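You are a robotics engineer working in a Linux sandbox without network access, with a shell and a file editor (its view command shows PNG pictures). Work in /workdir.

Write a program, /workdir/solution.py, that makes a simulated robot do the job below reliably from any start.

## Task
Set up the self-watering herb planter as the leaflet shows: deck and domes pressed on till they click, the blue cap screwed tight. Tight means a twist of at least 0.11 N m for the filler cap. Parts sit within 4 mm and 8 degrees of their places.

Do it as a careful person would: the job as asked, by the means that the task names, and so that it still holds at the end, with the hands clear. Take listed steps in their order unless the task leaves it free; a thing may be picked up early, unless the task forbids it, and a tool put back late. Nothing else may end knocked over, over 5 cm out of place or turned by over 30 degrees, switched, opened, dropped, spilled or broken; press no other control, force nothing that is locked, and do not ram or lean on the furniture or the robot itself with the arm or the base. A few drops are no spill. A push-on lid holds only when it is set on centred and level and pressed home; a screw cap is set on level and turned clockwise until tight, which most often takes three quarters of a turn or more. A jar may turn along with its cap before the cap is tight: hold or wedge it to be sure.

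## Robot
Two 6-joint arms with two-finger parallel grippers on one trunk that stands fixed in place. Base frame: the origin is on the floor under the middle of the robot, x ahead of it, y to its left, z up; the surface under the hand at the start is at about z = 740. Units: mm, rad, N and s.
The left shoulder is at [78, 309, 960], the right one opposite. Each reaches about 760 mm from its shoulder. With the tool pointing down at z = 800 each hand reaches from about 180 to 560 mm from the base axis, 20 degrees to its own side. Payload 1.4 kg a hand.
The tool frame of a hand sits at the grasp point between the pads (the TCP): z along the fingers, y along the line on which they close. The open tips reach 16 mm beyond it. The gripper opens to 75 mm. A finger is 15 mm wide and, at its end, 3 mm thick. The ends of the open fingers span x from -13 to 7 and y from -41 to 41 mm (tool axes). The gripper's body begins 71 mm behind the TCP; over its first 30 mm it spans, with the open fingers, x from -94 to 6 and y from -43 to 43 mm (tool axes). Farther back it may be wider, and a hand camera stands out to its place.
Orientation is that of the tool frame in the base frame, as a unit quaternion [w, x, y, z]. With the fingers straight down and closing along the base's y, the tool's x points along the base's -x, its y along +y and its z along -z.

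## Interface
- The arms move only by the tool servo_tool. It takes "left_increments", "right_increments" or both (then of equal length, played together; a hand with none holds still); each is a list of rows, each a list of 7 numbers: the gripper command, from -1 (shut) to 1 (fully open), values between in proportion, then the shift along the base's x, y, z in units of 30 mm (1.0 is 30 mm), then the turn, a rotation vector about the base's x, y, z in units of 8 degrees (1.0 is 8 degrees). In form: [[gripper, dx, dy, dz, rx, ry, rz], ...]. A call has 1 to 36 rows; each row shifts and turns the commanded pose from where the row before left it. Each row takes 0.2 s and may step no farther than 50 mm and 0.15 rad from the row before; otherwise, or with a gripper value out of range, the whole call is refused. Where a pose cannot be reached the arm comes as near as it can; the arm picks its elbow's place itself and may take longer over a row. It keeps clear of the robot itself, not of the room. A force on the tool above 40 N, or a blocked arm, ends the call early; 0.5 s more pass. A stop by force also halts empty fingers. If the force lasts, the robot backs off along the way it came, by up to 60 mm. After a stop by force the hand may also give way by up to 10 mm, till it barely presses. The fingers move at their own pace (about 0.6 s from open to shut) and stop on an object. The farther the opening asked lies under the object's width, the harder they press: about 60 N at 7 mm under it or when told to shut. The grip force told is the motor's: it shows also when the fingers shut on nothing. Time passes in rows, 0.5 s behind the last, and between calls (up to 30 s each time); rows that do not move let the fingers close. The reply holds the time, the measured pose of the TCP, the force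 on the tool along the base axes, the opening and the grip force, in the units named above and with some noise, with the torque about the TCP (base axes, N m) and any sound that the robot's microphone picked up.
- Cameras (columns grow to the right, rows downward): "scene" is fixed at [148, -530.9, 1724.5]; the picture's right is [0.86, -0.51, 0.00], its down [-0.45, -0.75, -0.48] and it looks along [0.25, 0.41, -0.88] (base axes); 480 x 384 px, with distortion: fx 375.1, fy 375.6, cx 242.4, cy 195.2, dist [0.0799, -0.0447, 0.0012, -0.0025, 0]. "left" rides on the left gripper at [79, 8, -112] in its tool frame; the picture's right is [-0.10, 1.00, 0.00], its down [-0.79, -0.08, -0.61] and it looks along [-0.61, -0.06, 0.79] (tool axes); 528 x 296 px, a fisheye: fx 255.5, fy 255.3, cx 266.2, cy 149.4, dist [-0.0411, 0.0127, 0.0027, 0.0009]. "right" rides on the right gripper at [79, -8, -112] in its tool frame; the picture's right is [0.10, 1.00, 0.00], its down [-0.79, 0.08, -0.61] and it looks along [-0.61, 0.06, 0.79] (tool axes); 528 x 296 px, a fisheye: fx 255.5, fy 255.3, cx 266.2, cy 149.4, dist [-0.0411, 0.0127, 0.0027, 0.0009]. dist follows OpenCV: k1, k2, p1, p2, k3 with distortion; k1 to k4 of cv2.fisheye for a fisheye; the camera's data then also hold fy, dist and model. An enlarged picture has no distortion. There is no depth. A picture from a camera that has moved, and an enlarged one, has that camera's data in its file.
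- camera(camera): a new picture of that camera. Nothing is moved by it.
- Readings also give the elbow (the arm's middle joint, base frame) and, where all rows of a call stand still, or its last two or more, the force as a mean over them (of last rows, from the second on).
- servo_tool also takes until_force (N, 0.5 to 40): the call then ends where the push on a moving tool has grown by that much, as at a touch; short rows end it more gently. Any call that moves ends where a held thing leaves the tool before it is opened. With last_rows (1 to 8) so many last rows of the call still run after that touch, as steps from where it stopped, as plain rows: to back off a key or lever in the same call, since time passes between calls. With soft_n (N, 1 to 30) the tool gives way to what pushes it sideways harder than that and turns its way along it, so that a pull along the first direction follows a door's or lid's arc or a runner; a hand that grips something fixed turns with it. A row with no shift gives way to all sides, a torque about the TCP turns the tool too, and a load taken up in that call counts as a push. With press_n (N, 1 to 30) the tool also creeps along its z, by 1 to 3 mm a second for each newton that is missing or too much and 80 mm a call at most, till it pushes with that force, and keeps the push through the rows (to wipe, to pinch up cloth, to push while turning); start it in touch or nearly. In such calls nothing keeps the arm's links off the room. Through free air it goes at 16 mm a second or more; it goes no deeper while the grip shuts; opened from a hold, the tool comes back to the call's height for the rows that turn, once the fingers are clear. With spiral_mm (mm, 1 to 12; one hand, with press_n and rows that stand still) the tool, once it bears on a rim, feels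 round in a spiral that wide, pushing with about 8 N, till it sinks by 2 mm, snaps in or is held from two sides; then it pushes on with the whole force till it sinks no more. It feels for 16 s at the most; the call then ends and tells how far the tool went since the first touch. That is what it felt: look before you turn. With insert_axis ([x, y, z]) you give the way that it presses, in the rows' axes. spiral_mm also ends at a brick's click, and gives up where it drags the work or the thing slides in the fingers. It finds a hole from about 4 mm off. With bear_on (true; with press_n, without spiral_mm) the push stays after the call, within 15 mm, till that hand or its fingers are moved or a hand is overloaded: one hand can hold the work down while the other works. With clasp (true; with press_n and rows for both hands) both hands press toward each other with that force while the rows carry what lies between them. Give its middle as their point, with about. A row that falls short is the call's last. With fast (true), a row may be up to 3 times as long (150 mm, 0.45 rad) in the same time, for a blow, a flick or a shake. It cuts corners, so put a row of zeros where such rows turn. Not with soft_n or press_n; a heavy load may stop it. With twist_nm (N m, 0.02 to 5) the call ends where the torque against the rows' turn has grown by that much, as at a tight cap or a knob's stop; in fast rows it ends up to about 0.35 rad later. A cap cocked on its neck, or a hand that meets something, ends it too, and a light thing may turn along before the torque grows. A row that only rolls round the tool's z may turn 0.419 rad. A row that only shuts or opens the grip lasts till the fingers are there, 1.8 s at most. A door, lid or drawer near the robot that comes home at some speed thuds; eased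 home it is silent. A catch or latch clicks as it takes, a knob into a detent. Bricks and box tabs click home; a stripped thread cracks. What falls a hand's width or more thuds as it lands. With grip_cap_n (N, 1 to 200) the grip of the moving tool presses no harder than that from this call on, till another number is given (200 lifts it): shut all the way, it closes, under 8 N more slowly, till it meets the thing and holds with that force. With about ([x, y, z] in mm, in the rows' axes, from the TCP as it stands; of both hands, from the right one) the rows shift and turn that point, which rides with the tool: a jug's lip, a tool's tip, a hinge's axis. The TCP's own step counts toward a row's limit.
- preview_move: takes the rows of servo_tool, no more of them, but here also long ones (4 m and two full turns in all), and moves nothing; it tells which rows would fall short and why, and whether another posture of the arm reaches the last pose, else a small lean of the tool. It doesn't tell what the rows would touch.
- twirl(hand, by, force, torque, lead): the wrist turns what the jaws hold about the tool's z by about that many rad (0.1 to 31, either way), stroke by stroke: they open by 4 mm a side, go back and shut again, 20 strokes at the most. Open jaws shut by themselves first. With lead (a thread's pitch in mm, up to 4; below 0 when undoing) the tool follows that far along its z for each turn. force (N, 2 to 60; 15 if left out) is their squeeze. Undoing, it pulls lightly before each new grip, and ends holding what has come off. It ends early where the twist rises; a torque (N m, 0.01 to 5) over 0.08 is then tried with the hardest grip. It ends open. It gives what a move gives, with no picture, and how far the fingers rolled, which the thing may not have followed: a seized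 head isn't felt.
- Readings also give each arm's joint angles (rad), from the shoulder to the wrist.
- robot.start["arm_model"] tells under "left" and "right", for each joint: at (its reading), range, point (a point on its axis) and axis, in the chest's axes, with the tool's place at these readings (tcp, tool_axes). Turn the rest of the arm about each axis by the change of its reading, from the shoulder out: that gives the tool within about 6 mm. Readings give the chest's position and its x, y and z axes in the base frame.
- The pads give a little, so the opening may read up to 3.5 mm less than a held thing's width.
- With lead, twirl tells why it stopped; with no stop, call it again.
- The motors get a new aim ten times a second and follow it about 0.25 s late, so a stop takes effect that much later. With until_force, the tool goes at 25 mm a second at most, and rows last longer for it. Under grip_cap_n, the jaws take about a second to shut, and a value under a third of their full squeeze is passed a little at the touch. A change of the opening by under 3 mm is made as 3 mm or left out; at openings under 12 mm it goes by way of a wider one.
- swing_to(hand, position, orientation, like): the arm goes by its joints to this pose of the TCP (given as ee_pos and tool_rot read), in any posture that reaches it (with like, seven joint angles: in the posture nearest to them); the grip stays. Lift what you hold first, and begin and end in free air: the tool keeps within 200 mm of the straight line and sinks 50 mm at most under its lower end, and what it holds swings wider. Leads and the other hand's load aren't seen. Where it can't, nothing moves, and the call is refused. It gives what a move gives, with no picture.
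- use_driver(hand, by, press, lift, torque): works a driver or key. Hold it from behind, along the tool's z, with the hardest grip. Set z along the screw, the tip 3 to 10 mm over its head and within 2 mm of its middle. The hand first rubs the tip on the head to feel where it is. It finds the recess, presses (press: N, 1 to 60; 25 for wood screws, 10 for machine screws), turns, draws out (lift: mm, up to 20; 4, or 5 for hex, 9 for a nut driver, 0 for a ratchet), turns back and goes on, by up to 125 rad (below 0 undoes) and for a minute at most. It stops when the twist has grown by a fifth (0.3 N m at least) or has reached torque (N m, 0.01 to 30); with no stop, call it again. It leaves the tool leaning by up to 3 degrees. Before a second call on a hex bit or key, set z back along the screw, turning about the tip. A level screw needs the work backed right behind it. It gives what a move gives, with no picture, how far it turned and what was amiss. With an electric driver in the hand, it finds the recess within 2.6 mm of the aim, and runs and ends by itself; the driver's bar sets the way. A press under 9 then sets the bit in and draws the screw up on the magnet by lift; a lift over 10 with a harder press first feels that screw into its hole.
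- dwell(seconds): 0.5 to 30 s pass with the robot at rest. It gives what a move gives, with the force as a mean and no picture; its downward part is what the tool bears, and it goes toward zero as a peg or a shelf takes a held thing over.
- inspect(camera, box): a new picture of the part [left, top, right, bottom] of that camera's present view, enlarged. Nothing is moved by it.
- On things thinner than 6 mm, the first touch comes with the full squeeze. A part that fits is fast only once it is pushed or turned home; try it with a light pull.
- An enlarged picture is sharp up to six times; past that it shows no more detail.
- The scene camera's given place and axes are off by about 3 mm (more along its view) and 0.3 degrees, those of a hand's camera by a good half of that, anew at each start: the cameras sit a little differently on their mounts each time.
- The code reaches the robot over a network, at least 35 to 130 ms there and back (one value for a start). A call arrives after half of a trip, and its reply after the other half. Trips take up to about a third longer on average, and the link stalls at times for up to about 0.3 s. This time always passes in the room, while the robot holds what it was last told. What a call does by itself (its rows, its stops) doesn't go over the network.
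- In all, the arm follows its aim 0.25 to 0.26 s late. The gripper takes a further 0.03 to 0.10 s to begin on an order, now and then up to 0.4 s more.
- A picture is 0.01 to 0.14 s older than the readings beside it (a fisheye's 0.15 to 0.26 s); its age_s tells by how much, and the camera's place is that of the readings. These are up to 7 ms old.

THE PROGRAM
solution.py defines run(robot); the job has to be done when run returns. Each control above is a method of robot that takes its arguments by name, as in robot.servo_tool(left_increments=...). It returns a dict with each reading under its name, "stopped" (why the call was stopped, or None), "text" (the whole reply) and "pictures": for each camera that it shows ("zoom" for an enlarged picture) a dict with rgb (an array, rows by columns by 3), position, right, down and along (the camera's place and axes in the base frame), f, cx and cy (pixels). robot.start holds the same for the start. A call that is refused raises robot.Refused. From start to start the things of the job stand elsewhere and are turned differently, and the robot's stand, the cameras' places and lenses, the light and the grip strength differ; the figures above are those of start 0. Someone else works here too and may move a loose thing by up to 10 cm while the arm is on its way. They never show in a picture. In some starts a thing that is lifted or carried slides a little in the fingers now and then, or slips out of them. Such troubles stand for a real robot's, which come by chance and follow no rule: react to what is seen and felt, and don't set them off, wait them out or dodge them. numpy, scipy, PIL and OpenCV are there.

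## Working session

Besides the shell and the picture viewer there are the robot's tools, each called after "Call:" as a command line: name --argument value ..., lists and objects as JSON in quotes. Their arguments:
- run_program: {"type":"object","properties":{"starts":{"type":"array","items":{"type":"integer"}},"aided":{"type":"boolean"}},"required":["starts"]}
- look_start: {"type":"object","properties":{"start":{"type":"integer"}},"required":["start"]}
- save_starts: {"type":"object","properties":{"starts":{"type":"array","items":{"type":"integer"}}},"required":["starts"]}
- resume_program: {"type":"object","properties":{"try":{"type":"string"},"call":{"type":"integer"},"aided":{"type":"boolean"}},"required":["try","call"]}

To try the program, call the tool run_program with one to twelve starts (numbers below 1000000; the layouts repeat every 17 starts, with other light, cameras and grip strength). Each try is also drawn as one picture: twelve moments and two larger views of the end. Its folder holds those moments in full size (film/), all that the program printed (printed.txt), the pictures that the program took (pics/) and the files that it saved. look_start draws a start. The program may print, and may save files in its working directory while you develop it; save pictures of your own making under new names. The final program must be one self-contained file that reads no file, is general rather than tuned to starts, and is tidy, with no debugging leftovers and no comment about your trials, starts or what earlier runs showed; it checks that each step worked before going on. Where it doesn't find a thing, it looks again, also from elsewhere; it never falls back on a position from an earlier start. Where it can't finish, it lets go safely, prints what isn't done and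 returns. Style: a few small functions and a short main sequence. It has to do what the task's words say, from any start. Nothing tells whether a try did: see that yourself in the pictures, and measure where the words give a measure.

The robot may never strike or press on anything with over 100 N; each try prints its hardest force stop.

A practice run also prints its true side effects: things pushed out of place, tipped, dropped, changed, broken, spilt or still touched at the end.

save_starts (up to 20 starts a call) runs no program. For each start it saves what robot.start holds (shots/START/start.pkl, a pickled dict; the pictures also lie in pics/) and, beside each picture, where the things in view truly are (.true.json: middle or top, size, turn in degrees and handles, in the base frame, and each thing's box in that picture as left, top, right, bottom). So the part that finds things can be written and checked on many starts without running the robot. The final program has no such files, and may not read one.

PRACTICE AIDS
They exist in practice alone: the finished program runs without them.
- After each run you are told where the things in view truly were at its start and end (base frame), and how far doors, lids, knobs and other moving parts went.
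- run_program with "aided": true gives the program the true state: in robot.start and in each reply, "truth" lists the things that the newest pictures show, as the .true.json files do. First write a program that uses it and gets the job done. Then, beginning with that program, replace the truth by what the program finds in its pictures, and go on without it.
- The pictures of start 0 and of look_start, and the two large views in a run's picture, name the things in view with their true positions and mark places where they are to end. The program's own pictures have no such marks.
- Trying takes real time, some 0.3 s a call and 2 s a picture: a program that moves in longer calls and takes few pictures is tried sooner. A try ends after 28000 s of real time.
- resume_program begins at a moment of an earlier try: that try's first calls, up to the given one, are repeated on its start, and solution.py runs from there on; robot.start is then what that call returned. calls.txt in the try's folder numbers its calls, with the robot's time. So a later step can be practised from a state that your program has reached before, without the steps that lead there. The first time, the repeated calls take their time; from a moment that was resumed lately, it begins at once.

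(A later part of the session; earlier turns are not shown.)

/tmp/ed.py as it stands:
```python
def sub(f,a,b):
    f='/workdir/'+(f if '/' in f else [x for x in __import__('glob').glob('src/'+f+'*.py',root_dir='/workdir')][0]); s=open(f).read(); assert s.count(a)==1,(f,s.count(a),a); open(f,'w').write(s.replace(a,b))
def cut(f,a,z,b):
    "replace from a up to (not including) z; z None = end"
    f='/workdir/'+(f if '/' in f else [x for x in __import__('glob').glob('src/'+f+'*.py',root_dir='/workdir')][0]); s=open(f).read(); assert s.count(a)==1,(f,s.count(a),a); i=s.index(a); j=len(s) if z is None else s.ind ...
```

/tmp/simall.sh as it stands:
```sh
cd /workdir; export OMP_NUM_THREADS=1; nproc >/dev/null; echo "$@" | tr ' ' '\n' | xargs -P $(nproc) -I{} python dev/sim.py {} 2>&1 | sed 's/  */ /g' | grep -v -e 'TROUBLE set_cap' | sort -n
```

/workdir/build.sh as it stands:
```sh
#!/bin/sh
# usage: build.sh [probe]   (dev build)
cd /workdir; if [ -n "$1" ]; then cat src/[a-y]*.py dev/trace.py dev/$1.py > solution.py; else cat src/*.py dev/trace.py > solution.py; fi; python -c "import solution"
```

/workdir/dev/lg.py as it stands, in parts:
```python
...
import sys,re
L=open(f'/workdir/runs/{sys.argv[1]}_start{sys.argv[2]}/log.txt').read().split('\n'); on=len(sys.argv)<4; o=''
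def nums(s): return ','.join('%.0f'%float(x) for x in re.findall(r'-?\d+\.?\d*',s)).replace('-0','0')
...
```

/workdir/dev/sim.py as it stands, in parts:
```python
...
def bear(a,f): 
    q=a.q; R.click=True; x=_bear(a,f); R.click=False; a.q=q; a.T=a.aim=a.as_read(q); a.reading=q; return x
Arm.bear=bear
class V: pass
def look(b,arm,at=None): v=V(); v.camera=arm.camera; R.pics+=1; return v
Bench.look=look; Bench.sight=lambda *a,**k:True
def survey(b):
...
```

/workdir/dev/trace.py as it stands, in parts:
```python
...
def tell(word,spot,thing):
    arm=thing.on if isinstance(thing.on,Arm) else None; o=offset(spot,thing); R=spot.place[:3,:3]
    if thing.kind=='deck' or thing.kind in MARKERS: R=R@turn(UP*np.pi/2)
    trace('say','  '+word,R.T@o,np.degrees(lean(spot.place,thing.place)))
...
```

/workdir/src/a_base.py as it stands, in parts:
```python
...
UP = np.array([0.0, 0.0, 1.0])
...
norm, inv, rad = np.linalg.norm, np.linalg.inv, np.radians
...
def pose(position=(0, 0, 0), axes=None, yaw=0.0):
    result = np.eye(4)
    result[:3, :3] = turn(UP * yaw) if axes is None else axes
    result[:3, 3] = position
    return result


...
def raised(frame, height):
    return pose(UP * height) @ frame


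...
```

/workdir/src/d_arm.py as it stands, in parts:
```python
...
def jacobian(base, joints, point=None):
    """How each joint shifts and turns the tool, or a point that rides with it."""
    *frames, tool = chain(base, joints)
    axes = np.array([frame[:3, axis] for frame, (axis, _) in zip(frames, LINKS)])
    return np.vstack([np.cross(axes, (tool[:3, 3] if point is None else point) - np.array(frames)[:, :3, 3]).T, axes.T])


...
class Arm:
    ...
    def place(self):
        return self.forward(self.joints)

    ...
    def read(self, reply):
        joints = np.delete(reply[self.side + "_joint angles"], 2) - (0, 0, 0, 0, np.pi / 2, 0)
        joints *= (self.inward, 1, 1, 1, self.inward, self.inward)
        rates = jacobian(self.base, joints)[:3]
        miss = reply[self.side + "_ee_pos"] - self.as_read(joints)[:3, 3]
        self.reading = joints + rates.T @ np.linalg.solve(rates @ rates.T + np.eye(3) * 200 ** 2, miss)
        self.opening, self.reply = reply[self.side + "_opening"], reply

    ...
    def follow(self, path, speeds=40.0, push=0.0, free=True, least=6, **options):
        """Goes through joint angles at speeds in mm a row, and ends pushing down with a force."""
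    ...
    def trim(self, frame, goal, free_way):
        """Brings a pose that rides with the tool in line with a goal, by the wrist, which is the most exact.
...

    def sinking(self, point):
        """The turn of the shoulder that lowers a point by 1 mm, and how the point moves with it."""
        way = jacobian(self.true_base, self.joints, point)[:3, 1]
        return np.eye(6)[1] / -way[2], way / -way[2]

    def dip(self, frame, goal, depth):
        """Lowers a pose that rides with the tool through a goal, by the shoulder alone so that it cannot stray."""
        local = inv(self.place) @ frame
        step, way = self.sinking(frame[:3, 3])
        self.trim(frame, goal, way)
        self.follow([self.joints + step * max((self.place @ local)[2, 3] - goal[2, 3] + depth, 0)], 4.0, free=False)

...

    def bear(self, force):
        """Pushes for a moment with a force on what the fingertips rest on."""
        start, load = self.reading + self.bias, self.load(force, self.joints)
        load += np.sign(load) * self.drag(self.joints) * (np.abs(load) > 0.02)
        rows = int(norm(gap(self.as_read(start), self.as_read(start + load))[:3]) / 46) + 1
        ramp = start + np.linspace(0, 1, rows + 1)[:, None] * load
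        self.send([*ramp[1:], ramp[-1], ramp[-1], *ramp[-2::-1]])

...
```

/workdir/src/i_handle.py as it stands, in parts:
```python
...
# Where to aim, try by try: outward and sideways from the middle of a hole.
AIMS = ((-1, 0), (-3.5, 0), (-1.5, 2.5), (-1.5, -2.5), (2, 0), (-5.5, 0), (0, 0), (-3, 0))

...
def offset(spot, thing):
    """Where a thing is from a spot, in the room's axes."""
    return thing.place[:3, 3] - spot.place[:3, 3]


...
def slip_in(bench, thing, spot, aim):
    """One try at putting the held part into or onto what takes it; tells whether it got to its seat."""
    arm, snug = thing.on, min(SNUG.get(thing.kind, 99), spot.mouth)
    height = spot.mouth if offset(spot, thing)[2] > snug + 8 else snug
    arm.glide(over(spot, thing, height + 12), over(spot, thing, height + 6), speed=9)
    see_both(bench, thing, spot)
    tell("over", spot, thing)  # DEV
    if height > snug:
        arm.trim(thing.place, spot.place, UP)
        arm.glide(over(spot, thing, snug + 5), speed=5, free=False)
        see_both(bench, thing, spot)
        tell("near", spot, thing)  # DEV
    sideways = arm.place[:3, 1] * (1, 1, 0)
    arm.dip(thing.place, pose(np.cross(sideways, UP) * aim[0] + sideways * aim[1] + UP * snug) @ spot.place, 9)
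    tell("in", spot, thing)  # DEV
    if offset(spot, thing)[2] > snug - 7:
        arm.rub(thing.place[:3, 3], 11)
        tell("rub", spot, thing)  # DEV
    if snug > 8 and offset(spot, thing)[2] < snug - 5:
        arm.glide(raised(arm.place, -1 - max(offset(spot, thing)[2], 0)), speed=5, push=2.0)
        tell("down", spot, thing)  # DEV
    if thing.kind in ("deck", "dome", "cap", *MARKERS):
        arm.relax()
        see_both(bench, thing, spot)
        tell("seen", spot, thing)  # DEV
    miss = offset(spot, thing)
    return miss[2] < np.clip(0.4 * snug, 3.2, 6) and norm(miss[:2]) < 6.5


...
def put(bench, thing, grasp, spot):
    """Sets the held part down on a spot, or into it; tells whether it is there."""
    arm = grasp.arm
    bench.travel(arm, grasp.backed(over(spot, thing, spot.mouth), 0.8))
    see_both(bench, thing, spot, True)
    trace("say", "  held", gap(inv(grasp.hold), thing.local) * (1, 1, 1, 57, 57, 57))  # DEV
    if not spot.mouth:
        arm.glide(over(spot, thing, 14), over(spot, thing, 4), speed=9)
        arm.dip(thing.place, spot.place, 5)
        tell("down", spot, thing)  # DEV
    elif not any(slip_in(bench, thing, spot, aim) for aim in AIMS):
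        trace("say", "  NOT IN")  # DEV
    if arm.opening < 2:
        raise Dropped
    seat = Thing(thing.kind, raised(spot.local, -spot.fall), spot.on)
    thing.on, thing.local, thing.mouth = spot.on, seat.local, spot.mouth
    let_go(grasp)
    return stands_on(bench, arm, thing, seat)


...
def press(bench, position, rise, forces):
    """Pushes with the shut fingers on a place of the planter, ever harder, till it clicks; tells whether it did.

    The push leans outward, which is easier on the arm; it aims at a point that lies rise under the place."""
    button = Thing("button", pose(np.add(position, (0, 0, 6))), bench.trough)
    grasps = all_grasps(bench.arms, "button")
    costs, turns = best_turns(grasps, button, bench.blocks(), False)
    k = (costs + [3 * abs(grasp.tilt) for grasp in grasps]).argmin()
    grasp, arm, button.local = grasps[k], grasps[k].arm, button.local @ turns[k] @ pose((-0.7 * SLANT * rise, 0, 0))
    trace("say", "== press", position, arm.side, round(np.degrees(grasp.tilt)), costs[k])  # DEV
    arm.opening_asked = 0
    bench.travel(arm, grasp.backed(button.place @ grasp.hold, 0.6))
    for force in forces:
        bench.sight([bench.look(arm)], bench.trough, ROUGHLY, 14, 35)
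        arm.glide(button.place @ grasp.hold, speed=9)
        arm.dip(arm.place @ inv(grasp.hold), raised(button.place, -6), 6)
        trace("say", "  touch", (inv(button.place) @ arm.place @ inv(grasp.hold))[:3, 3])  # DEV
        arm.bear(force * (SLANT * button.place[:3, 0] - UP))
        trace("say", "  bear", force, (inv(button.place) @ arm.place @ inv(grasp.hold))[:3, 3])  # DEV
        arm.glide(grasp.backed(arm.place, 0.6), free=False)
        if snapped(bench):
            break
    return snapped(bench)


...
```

```bash
cd /workdir && sed -i "s/on=len(sys.argv)<4; o=''/on=len(sys.argv)<4; o=n=''/" dev/lg.py && python dev/lg.py sim 0 | cut -c1-260 | sed -n '2,4p;7,10p;16,18p;22,32p'; grep '#####' /tmp/log.txt
```

```text
wick@662,-257,740 R35 w10 >330,-11,752 c3.34 <> <> a(-1,0,-1) <> g9 <> <> h#(-1,0,-1,0,0,0) <> <> <> D(-2,0,-3,1) <> <> <> L#(0,0,0,0)
wick@330,-11,752 L28 w10 >578,133,746 c1.65 <> <> <> a(2,0,1) <> <> g9 <> <> h#(0,0,1,0,0,0) <> O(0,0,18,0) <> I(-6,1,3,2) <> D(-12,3,-11,3) <> O(0,0,19,0) <> <> I(-7,1,4,2) <> D(-13,2,-11,3) <> O(0,0,19,0) <> <> I(-5,3,4,2) <> D(-11,5,-11,3) <> O(0,0,19,0) <>
wick@472,-254,740 R41 w10 >559,66,746 c2.25 <> <> <> a(2,0,1) <> <> g9 <> <> h#(0,0,1,0,0,0) <> O(-1,0,16,0) <> <> I(-5,0,2,2) <> D(-13,-1,-16,3) <> O(-1,0,17,0) <> <> I(-7,0,3,2) <> D(-14,0,-15,4) <> O(-1,0,18,0) <> <> I(-5,2,4,2) <> D(-12,2,-14,3) <> O(0,0,1
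deck@348,63,740 L0 w20.8 >373,103,740 c2.28 <> <> <> a(1,1,2) <> g19.8 <> <> h#(1,0,2,0,0,0) <> <> <> D(-3,0,-3,1) <> <> <> L#(0,0,0,0)
deck@373,103,740 L20 w20.8 >543,39,798 c1.27 <> <> a(1,0,1) <> <> g19.8 <> <> h#(1,0,1,0,0,0) <> O(3,0,31,1) <> <> <> <> N(2,0,14,0) <> I(-3,1,-1,1) <> S(-3,1,-1,1) <> <> <> L#(0,0,0,0)
press@0,0,70 L28 <> <> <> <> T(-3,0,-15) <heard: snap> b20 <>
cup@357,317,740 L28 w40 >578,133,782 c1.79 <> <> a(2,0,2) <> <> g39 <> <> h#(-1,0,2,0,0,0) <> O(-1,-1,31,0) <> <> I(-4,0,17,2) <> D(-11,0,-12,3) <> O(-1,-1,32,0) <> <> I(-7,0,18,2) <> D(-13,0,-12,4) <> O(-1,-1,32,0) <> <> I(-5,3,18,2) <> D(-10,3,-11,3) <> O(0,
dome@560,470,740 L28 w48 >559,66,813 c1.7 <> <> a(0,0,0) <> g47 <> <> h#(0,0,0,0,0,0) <> O(0,0,26,0) <> N(0,0,16,0) <> I(-4,0,2,2) <> D(-8,0,-11,3) <> S(-8,0,-11,3) <> O(0,0,17,0) <> <> I(-6,0,3,2) <> D(-11,0,-11,3) <> S(-11,0,-11,3) <> O(0,0,18,0) <> <> I(-4,
press@-30,8,118 L28 <> <> <> <> T(-1,0,-12) <heard: snap> b16 <>
dome@394,535,740 L35 w48 >578,133,813 c1.8 <> <> a(2,0,1) <> <> g47 <> <> h#(0,0,2,0,0,0) <> O(0,0,25,0) <> N(0,0,16,0) <> I(-3,-2,2,2) <> D(-8,-5,-12,3) <> S(-8,-5,-12,3) <> O(0,0,17,0) <> <> I(-6,-1,2,2) <> D(-10,-4,-11,3) <> S(-10,-4,-11,3) <> O(0,0,17,0) <
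basil@543,-365,748 R35 w36 >490,13,810 c3.12 <> <> a(1,0,1) <> <> g35 <> <> h#(0,0,1,0,0,0) <> O(0,0,19,0) <> <> I(-2,-2,4,2) <> D(-5,-6,-10,3) <> S(-5,-6,-10,3) <> O(0,0,20,0) <> <> <> I(-4,-2,5,2) <> D(-7,-5,-10,3) <> S(-7,-5,-10,3) <> O(0,0,20,0) <> <> I(-3
basil@490,13,810 L28 w36 >528,147,810 c1.36 <> <> <> a(0,0,0) <> g35 <> <> h#(0,0,0,0,0,0) <> O(0,-1,21,0) <> I(-4,0,6,2) <> D(-8,0,-8,3) <> S(-8,0,-8,3) <> O(0,-1,21,0) <> <> I(-6,0,6,2) <> D(-10,0,-8,3) <> S(-10,0,-8,3) <> O(0,-1,21,0) <> <> I(-4,3,5,2) <> D
thyme@544,-225,748 R47 w36 >509,80,810 c3.03 <> <> <> a(2,0,1) <> <> g35 <> <> h#(0,0,1,0,0,0) <> O(0,1,25,0) <> <> I(-2,-3,2,2) <> D(-3,-5,-3,2) <> S(-3,-5,-3,2) <> <> <> L#(0,0,0,0)
mint@543,-295,748 R35 w36 >490,13,810 c1.76 <> <> a(0,0,0) <> g35 <> <> h#(0,0,0,0,0,0) <> O(0,0,18,0) <> <> I(-3,-2,4,2) <> D(-5,-7,-11,3) <> S(-5,-7,-11,3) <> O(0,0,19,0) <> <> I(-5,-2,4,2) <> D(-7,-6,-10,3) <> S(-7,-6,-10,3) <> O(0,0,19,0) <> <> I(-3,0,4,1)
cap@620,-300,740 R28 w35 >534,-73,816 c2.2 <> <> a(-1,0,-1) <> g34 <> <> h#(-1,0,-1,0,0,0) <> O(0,0,12,0) <> I(-4,1,-3,2) <> S(-4,1,-3,2) <> <> <> L#(0,0,0,0)
screw@534,-73,816 R35 <> <> a(0,0,0) <> g34 <>
   80 True vw 0.02 miss [ -0. -11.06 -8.27 -19.73 4.59 -0. ] cap 6.5 lean 0.0 trough [543. 39.] -106.0 <> <> <> a(0,0,0) <> g34 <>
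   80 True vw 0.02 miss [ -0. -10.98 -8.27 -19.75 4.59 -0. ] cap 6.5 lean 0.0 trough [543. 39.] -106.0 <> <> <> a(0,0,0) <> g34 <>
   80 True vw 0.02 miss [ -0. -10.93 -8.28 -19.76 4.59 -0. ] cap 6.5 lean 0.0 trough [543. 39.] -106.0 <> <> <> a(0,0,0) <> g34 <>
   80 True vw 0.02 miss [ -0. -10.89 -8.28 -19.77 4.59 -0. ] cap 6.5 lean 0.0 trough [543. 39.] -106.0 <> <> <> a(0,0,0) <> g34 <>
   80 True vw 0.02 miss [ -0. -10.87 -8.28 -19.78 4.59 -0. ] cap 6.5 lean 0.0 trough [543. 39.] -106.0 <> <> <> a(0,0,0) <> g34 <>
##### finding the parts call 0 t 0 cpu 0
##### wicks call 2 t 6 cpu 0
##### float call 137 t 354 cpu 5
##### deck call 176 t 453 cpu 5
##### cups call 210 t 530 cpu 7
##### pellets call 295 t 749 cpu 8
##### domes call 377 t 957 cpu 10
##### markers call 497 t 1239 cpu 12
##### cap call 603 t 1482 cpu 13
```

```bash
cd /workdir && export OMP_NUM_THREADS=1 && python - <<'E'
exec(open('/tmp/ed.py').read())
cut('d','''    def sinking(self''','''    def bear(self''','''    def dip(self, frame, goal, depth, wiggle=0.0):
        """Lowers a pose that rides with the tool to a goal, by the shoulder alone so that it cannot stray.

        It goes on by a depth with the wrist's help; where it has caught on an edge, that rubs it outward."""
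        local = inv(self.place) @ frame
        rates = jacobian(self.true_base, self.joints, frame[:3, 3])[:3]
        self.trim(frame, goal, rates[:, 1])
        entry = self.joints + np.eye(6)[1] * min(goal[2, 3] - 1.5 - (self.place @ local)[2, 3], 0) / rates[2, 1]
        shifts = np.outer((0, 1, -1, 1, -1, 1, 0), wiggle * self.place[:3, 1]) - np.outer(np.linspace(0, depth, 7), UP)
        steps = shifts @ np.linalg.pinv(rates * (0, 1, 0, 1, 1, 0)).T
        self.follow(entry + steps, np.r_[4, np.full(6, 2.5)], free=False)

''')
cut('i','''    arm.dip(thing.place, pose(np.cross''','''    if snug > 8''','''    arm.dip(thing.place, pose(np.cross(sideways, UP) * aim[0] + sideways * aim[1] + UP * snug) @ spot.place, 8.5, 2.2)
    tell("in", spot, thing)  # DEV
''')
sub('i','arm.dip(thing.place, spot.place, 5)','arm.dip(thing.place, spot.place, 3)')
sub('i','raised(button.place, -6), 6)','raised(button.place, -6), 4)')
sub('i','snug > 8 and offset(spot, thing)[2] < snug - 5','snug > 8 and offset(spot, thing)[2] < snug - 4')
sub('i','((-1, 0), (-3.5, 0)','((-1, 0), (-4, 0)')
sub('dev/sim.py','class V: pass','''class V: pass
_slip=slip_in
def slip_in(*a): _slip(*a); return True''')
E
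./build.sh; python dev/sim.py 0; cp /tmp/log.txt runs/sim_start0/; python dev/lg.py sim 0 | sed 's/ <>//g' | cut -c1-200 | sed -n '2,4p;7,10p;16,17p;22,23p'; sh /tmp/simall.sh 1 2 4 5 6 7 8 9 10 11 12 13 14 15 16
```

```text
TROUBLE set_cap the cap would not get tight
0   wiR35(3.3)  wiL28  wiR41  wiR28  flR28  deL0  deL20  prL28  cuL28  cuL28  cuL35  peL28  peL35  peL35  doL28  prL28  doL35  prL28  doL35  prR28  baR35(3.1)  baL28  thR47(3.0)  miR35  caR28 1.6/80/False scR35 | t 901 calls 351 pics 211 cpu 12
wick@662,-257,740 R35 w10 >330,-11,752 c3.34 a(-1,0,-1) g9 h#(-1,0,-1,0,0,0) D(0,0,-3,0) L#(0,0,0,0)
wick@330,-11,752 L28 w10 >578,133,746 c1.65 a(2,0,1) g9 h#(0,0,1,0,0,0) O(0,0,18,0) I(-3,1,2,1) D(-9,2,-11,3) L#(0,0,0,0)
wick@472,-254,740 R41 w10 >559,66,746 c2.25 a(2,0,1) g9 h#(0,0,1,0,0,0) O(-1,0,16,0) I(-3,0,1,1) D(-7,0,-12,2) L#(0,0,0,0)
deck@348,63,740 L0 w20.8 >373,103,740 c2.28 a(1,0,1) g19.8 h#(1,0,1,0,0,0) D(-2,0,-3,1) L#(0,0,0,0)
deck@373,103,740 L20 w20.8 >543,39,798 c1.27 a(1,0,1) g19.8 h#(1,0,1,0,0,0) O(3,0,30,1) N(2,0,14,0) I(0,0,-3,1) S(0,0,-3,1) L#(0,0,0,0)
press@0,0,70 L28 T(-2,0,-14) <heard: snap> b20
cup@357,317,740 L28 w40 >578,133,782 c1.79 a(2,0,2) g39 h#(-1,0,2,0,0,0) O(-1,-1,31,0) I(-2,0,16,1) D(-9,0,-13,3) L#(0,0,0,0)
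dome@560,470,740 L28 w48 >559,66,813 c1.7 a(0,0,0) g47 h#(0,0,0,0,0,0) O(0,0,26,0) N(0,0,16,0) I(-2,0,1,1) D(-7,0,-11,3) S(-7,0,-11,3) L#(0,0,0,0)
press@-30,8,118 L28 T(-1,0,-12) <heard: snap> b16
basil@543,-365,748 R35 w36 >490,13,810 c3.12 a(1,0,1) g35 h#(0,0,1,0,0,0) O(0,0,19,0) I(-1,1,4,1) D(-3,-3,-10,2) S(-3,-3,-10,2) L#(0,0,0,0)
basil@490,13,810 L28 w36 >528,147,810 c1.36 a(-1,0,-1) g35 h#(-1,0,-1,0,0,0) O(0,-1,20,0) I(-2,-1,4,1) D(-7,0,-9,3) S(-7,0,-9,3) L#(0,0,0,0)
1 wiR10 wiL20 wiR57(5.8) wiL20 wiR28 flR20 deL20 prL20 cuL28 cuL28 cuL35 peL28 peL28 peL35 doL20 prL20 doL28 prL28 doL35 prR28 baR28 baL28 thR41 miR28 caR28 1.8/80/False scR35 | t 908 calls 350 pics 212 cpu 16
2 wiR35 wiR10 wiL20 wiL35 flL28 deL0 deL20 prL20 cuL28 cuL41 cuL20 peL35 peL28 peL41 doL28 prL28 doL20 way -1.7 prL20 doL28 prL20 miR47(4.6) miL41 thL47(3.5) baR47 caR28(4.5) caL20 1.5/80/False scL28 | t 931 calls 360 pics 217 cpu 25
4 wiR20 wiL28 wiR35 flL35 deL0(15.2) way -3.2 deL10(14.1) prL20 cuR35 cuL28 cuL20 peL35 peL47 peL-15 doL35 prR20 doL28 prL28 doL28 prL20 miR47(3.5) thR35 baR35 caR47(3.4) 1.5/100/False scL28 | t 885 calls 326 pics 195 cpu 22
5 wiL35 wiL41 wiR47 flR20 deL0 deL28 prR35 cuL35 cuL41 way -2.5 cuL41 peL47 peL41 peL35 doL47 prR35 doL41 prL35 doL35 prL35 baR28(3.3) baL35 thR35 miR28 caR28 2.0/60/False scR41 | t 874 calls 343 pics 205 cpu 11
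6 wiL28 wiL47 wiR35 flR28 deL0 deL20 prL28 cuL28 cuL28 cuL35 peL35 peL28 peL28 doL35 prL35 doL28 prL28 doL35 prL28 baR35(3.1) baL28 thR47 miR35 caR35 2.1/60/False scR47 | t 842 calls 335 pics 205 cpu 11
7 wiL28 wiR35 wiR28 flR20 deL20 prL28 cuL35 cuL35 cuL35 peL35 peL35 peL41 doL35 prL28 doL35 prL35 doL41 prR28 baR41(3.6) baL28 thR47 miR41 caR28 1.6/80/False scR35 | t 843 calls 324 pics 200 cpu 11
8 wiR35 wiR47 wiR20 flR20 deR0 deR20 prR20 cuL28 cuL35 cuL41 peL28 peR35 peL47 doL41 prL28 doL35 prR28 doL0 doR28 prR28 baR35 thR28 miR20 caR28 2.1/60/False scR35 | t 846 calls 333 pics 201 cpu 16
9 wiR35 wiR28 wiR20 flR10 deR0 deR20 prR20 cuL28 cuL52(3.7) cuL41 peL41 peL35 peL35 doL47 prR20 doL35 prR28 doL28 prL28 baR35 thR28 miR20 caR28 1.9/60/False scR28 | t 819 calls 325 pics 195 cpu 10
10 wiR28 wiL20 wiR35 wiR28 flR20 deL0(3.4) deL20 prL20 cuL20 cuL28 cuL28 peL28(3.3) way -10.5 peR41(28.9) way -3.0 peL28 doL28 prL20 doL28 prL20 doL35 prL28 baR28 baL28 thR35 miR28 caR28 1.9/60/False scR41 | t 898 calls 354 pics 211 cpu 21
11 wiR28(3.7) wiL20 wiL20 wiR28 flR20 deL10 prL20 cuL20 cuL52(3.3) cuL28 peL28 peL20 peL28 doL28 prL20 doL28 prL20 doL35 prL28 baR28 baL28 thR41 miR28 | t 700 calls 273 pics 174 cpu 12
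12 wiL35 wiR35 wiR28 flR20 deL10 prL-15 cuL35 cuL20 cuL28 peL28 peL20 peL20 doL28 prL20 doL20 prL-15 doL20 prL20 baR35 baL20 thR35 miR35 caR35 1.8/80/False scR35 | t 847 calls 324 pics 200 cpu 11
13 wiR41(3.1) wiR35 wiR41 flR20 deL10 prL20 cuL20 cuL28 cuL28 peL28 peL28 peL47 doL20 prL20 doL28 prL20 doL35 prR28 baR47 thR35 miR28 caR28 1.8/80/False scR35 | t 791 calls 307 pics 190 cpu 10
14 wiR35 wiR28 wiR28 flR20 deR20 prR20 cuL28 cuL41 cuL47 peL28 peL47 peL41 doL28 prL28 doL47 prR28 doL35 prR28 baR28 thR28 miR20 caR28 2.5/60/False scR47 | t 790 calls 309 pics 191 cpu 9
15 wiR28 wiR35 wiR20 flR10 deR10 prR-15 cuL28 cuL35 cuL41 peR35(3.6) way -8.8 peL28 peL41 doL35 prR20 doL28 prL28 doL0 doR20 prR20 baR28 thR20 miR20 caR28 1.8/80/True scR20 | t 833 calls 319 pics 196 cpu 17
16 wiR41 wiR35 wiR28 flR20 deL20 prR28 cuL28 cuL35 cuL41 peL28 peR35 peL52(4.1) doL28 prL28 doL41 prR28 doL35 prL35 baR41 thR28 miR20 | t 658 calls 249 pics 158 cpu 14
```

```bash
cd /workdir && python - <<'E'
exec(open('/tmp/ed.py').read())
sub('i','3 * abs(grasp.tilt) for','3 * abs(grasp.tilt - 0.25) for')
E
./build.sh
```

```text
(no output)
```

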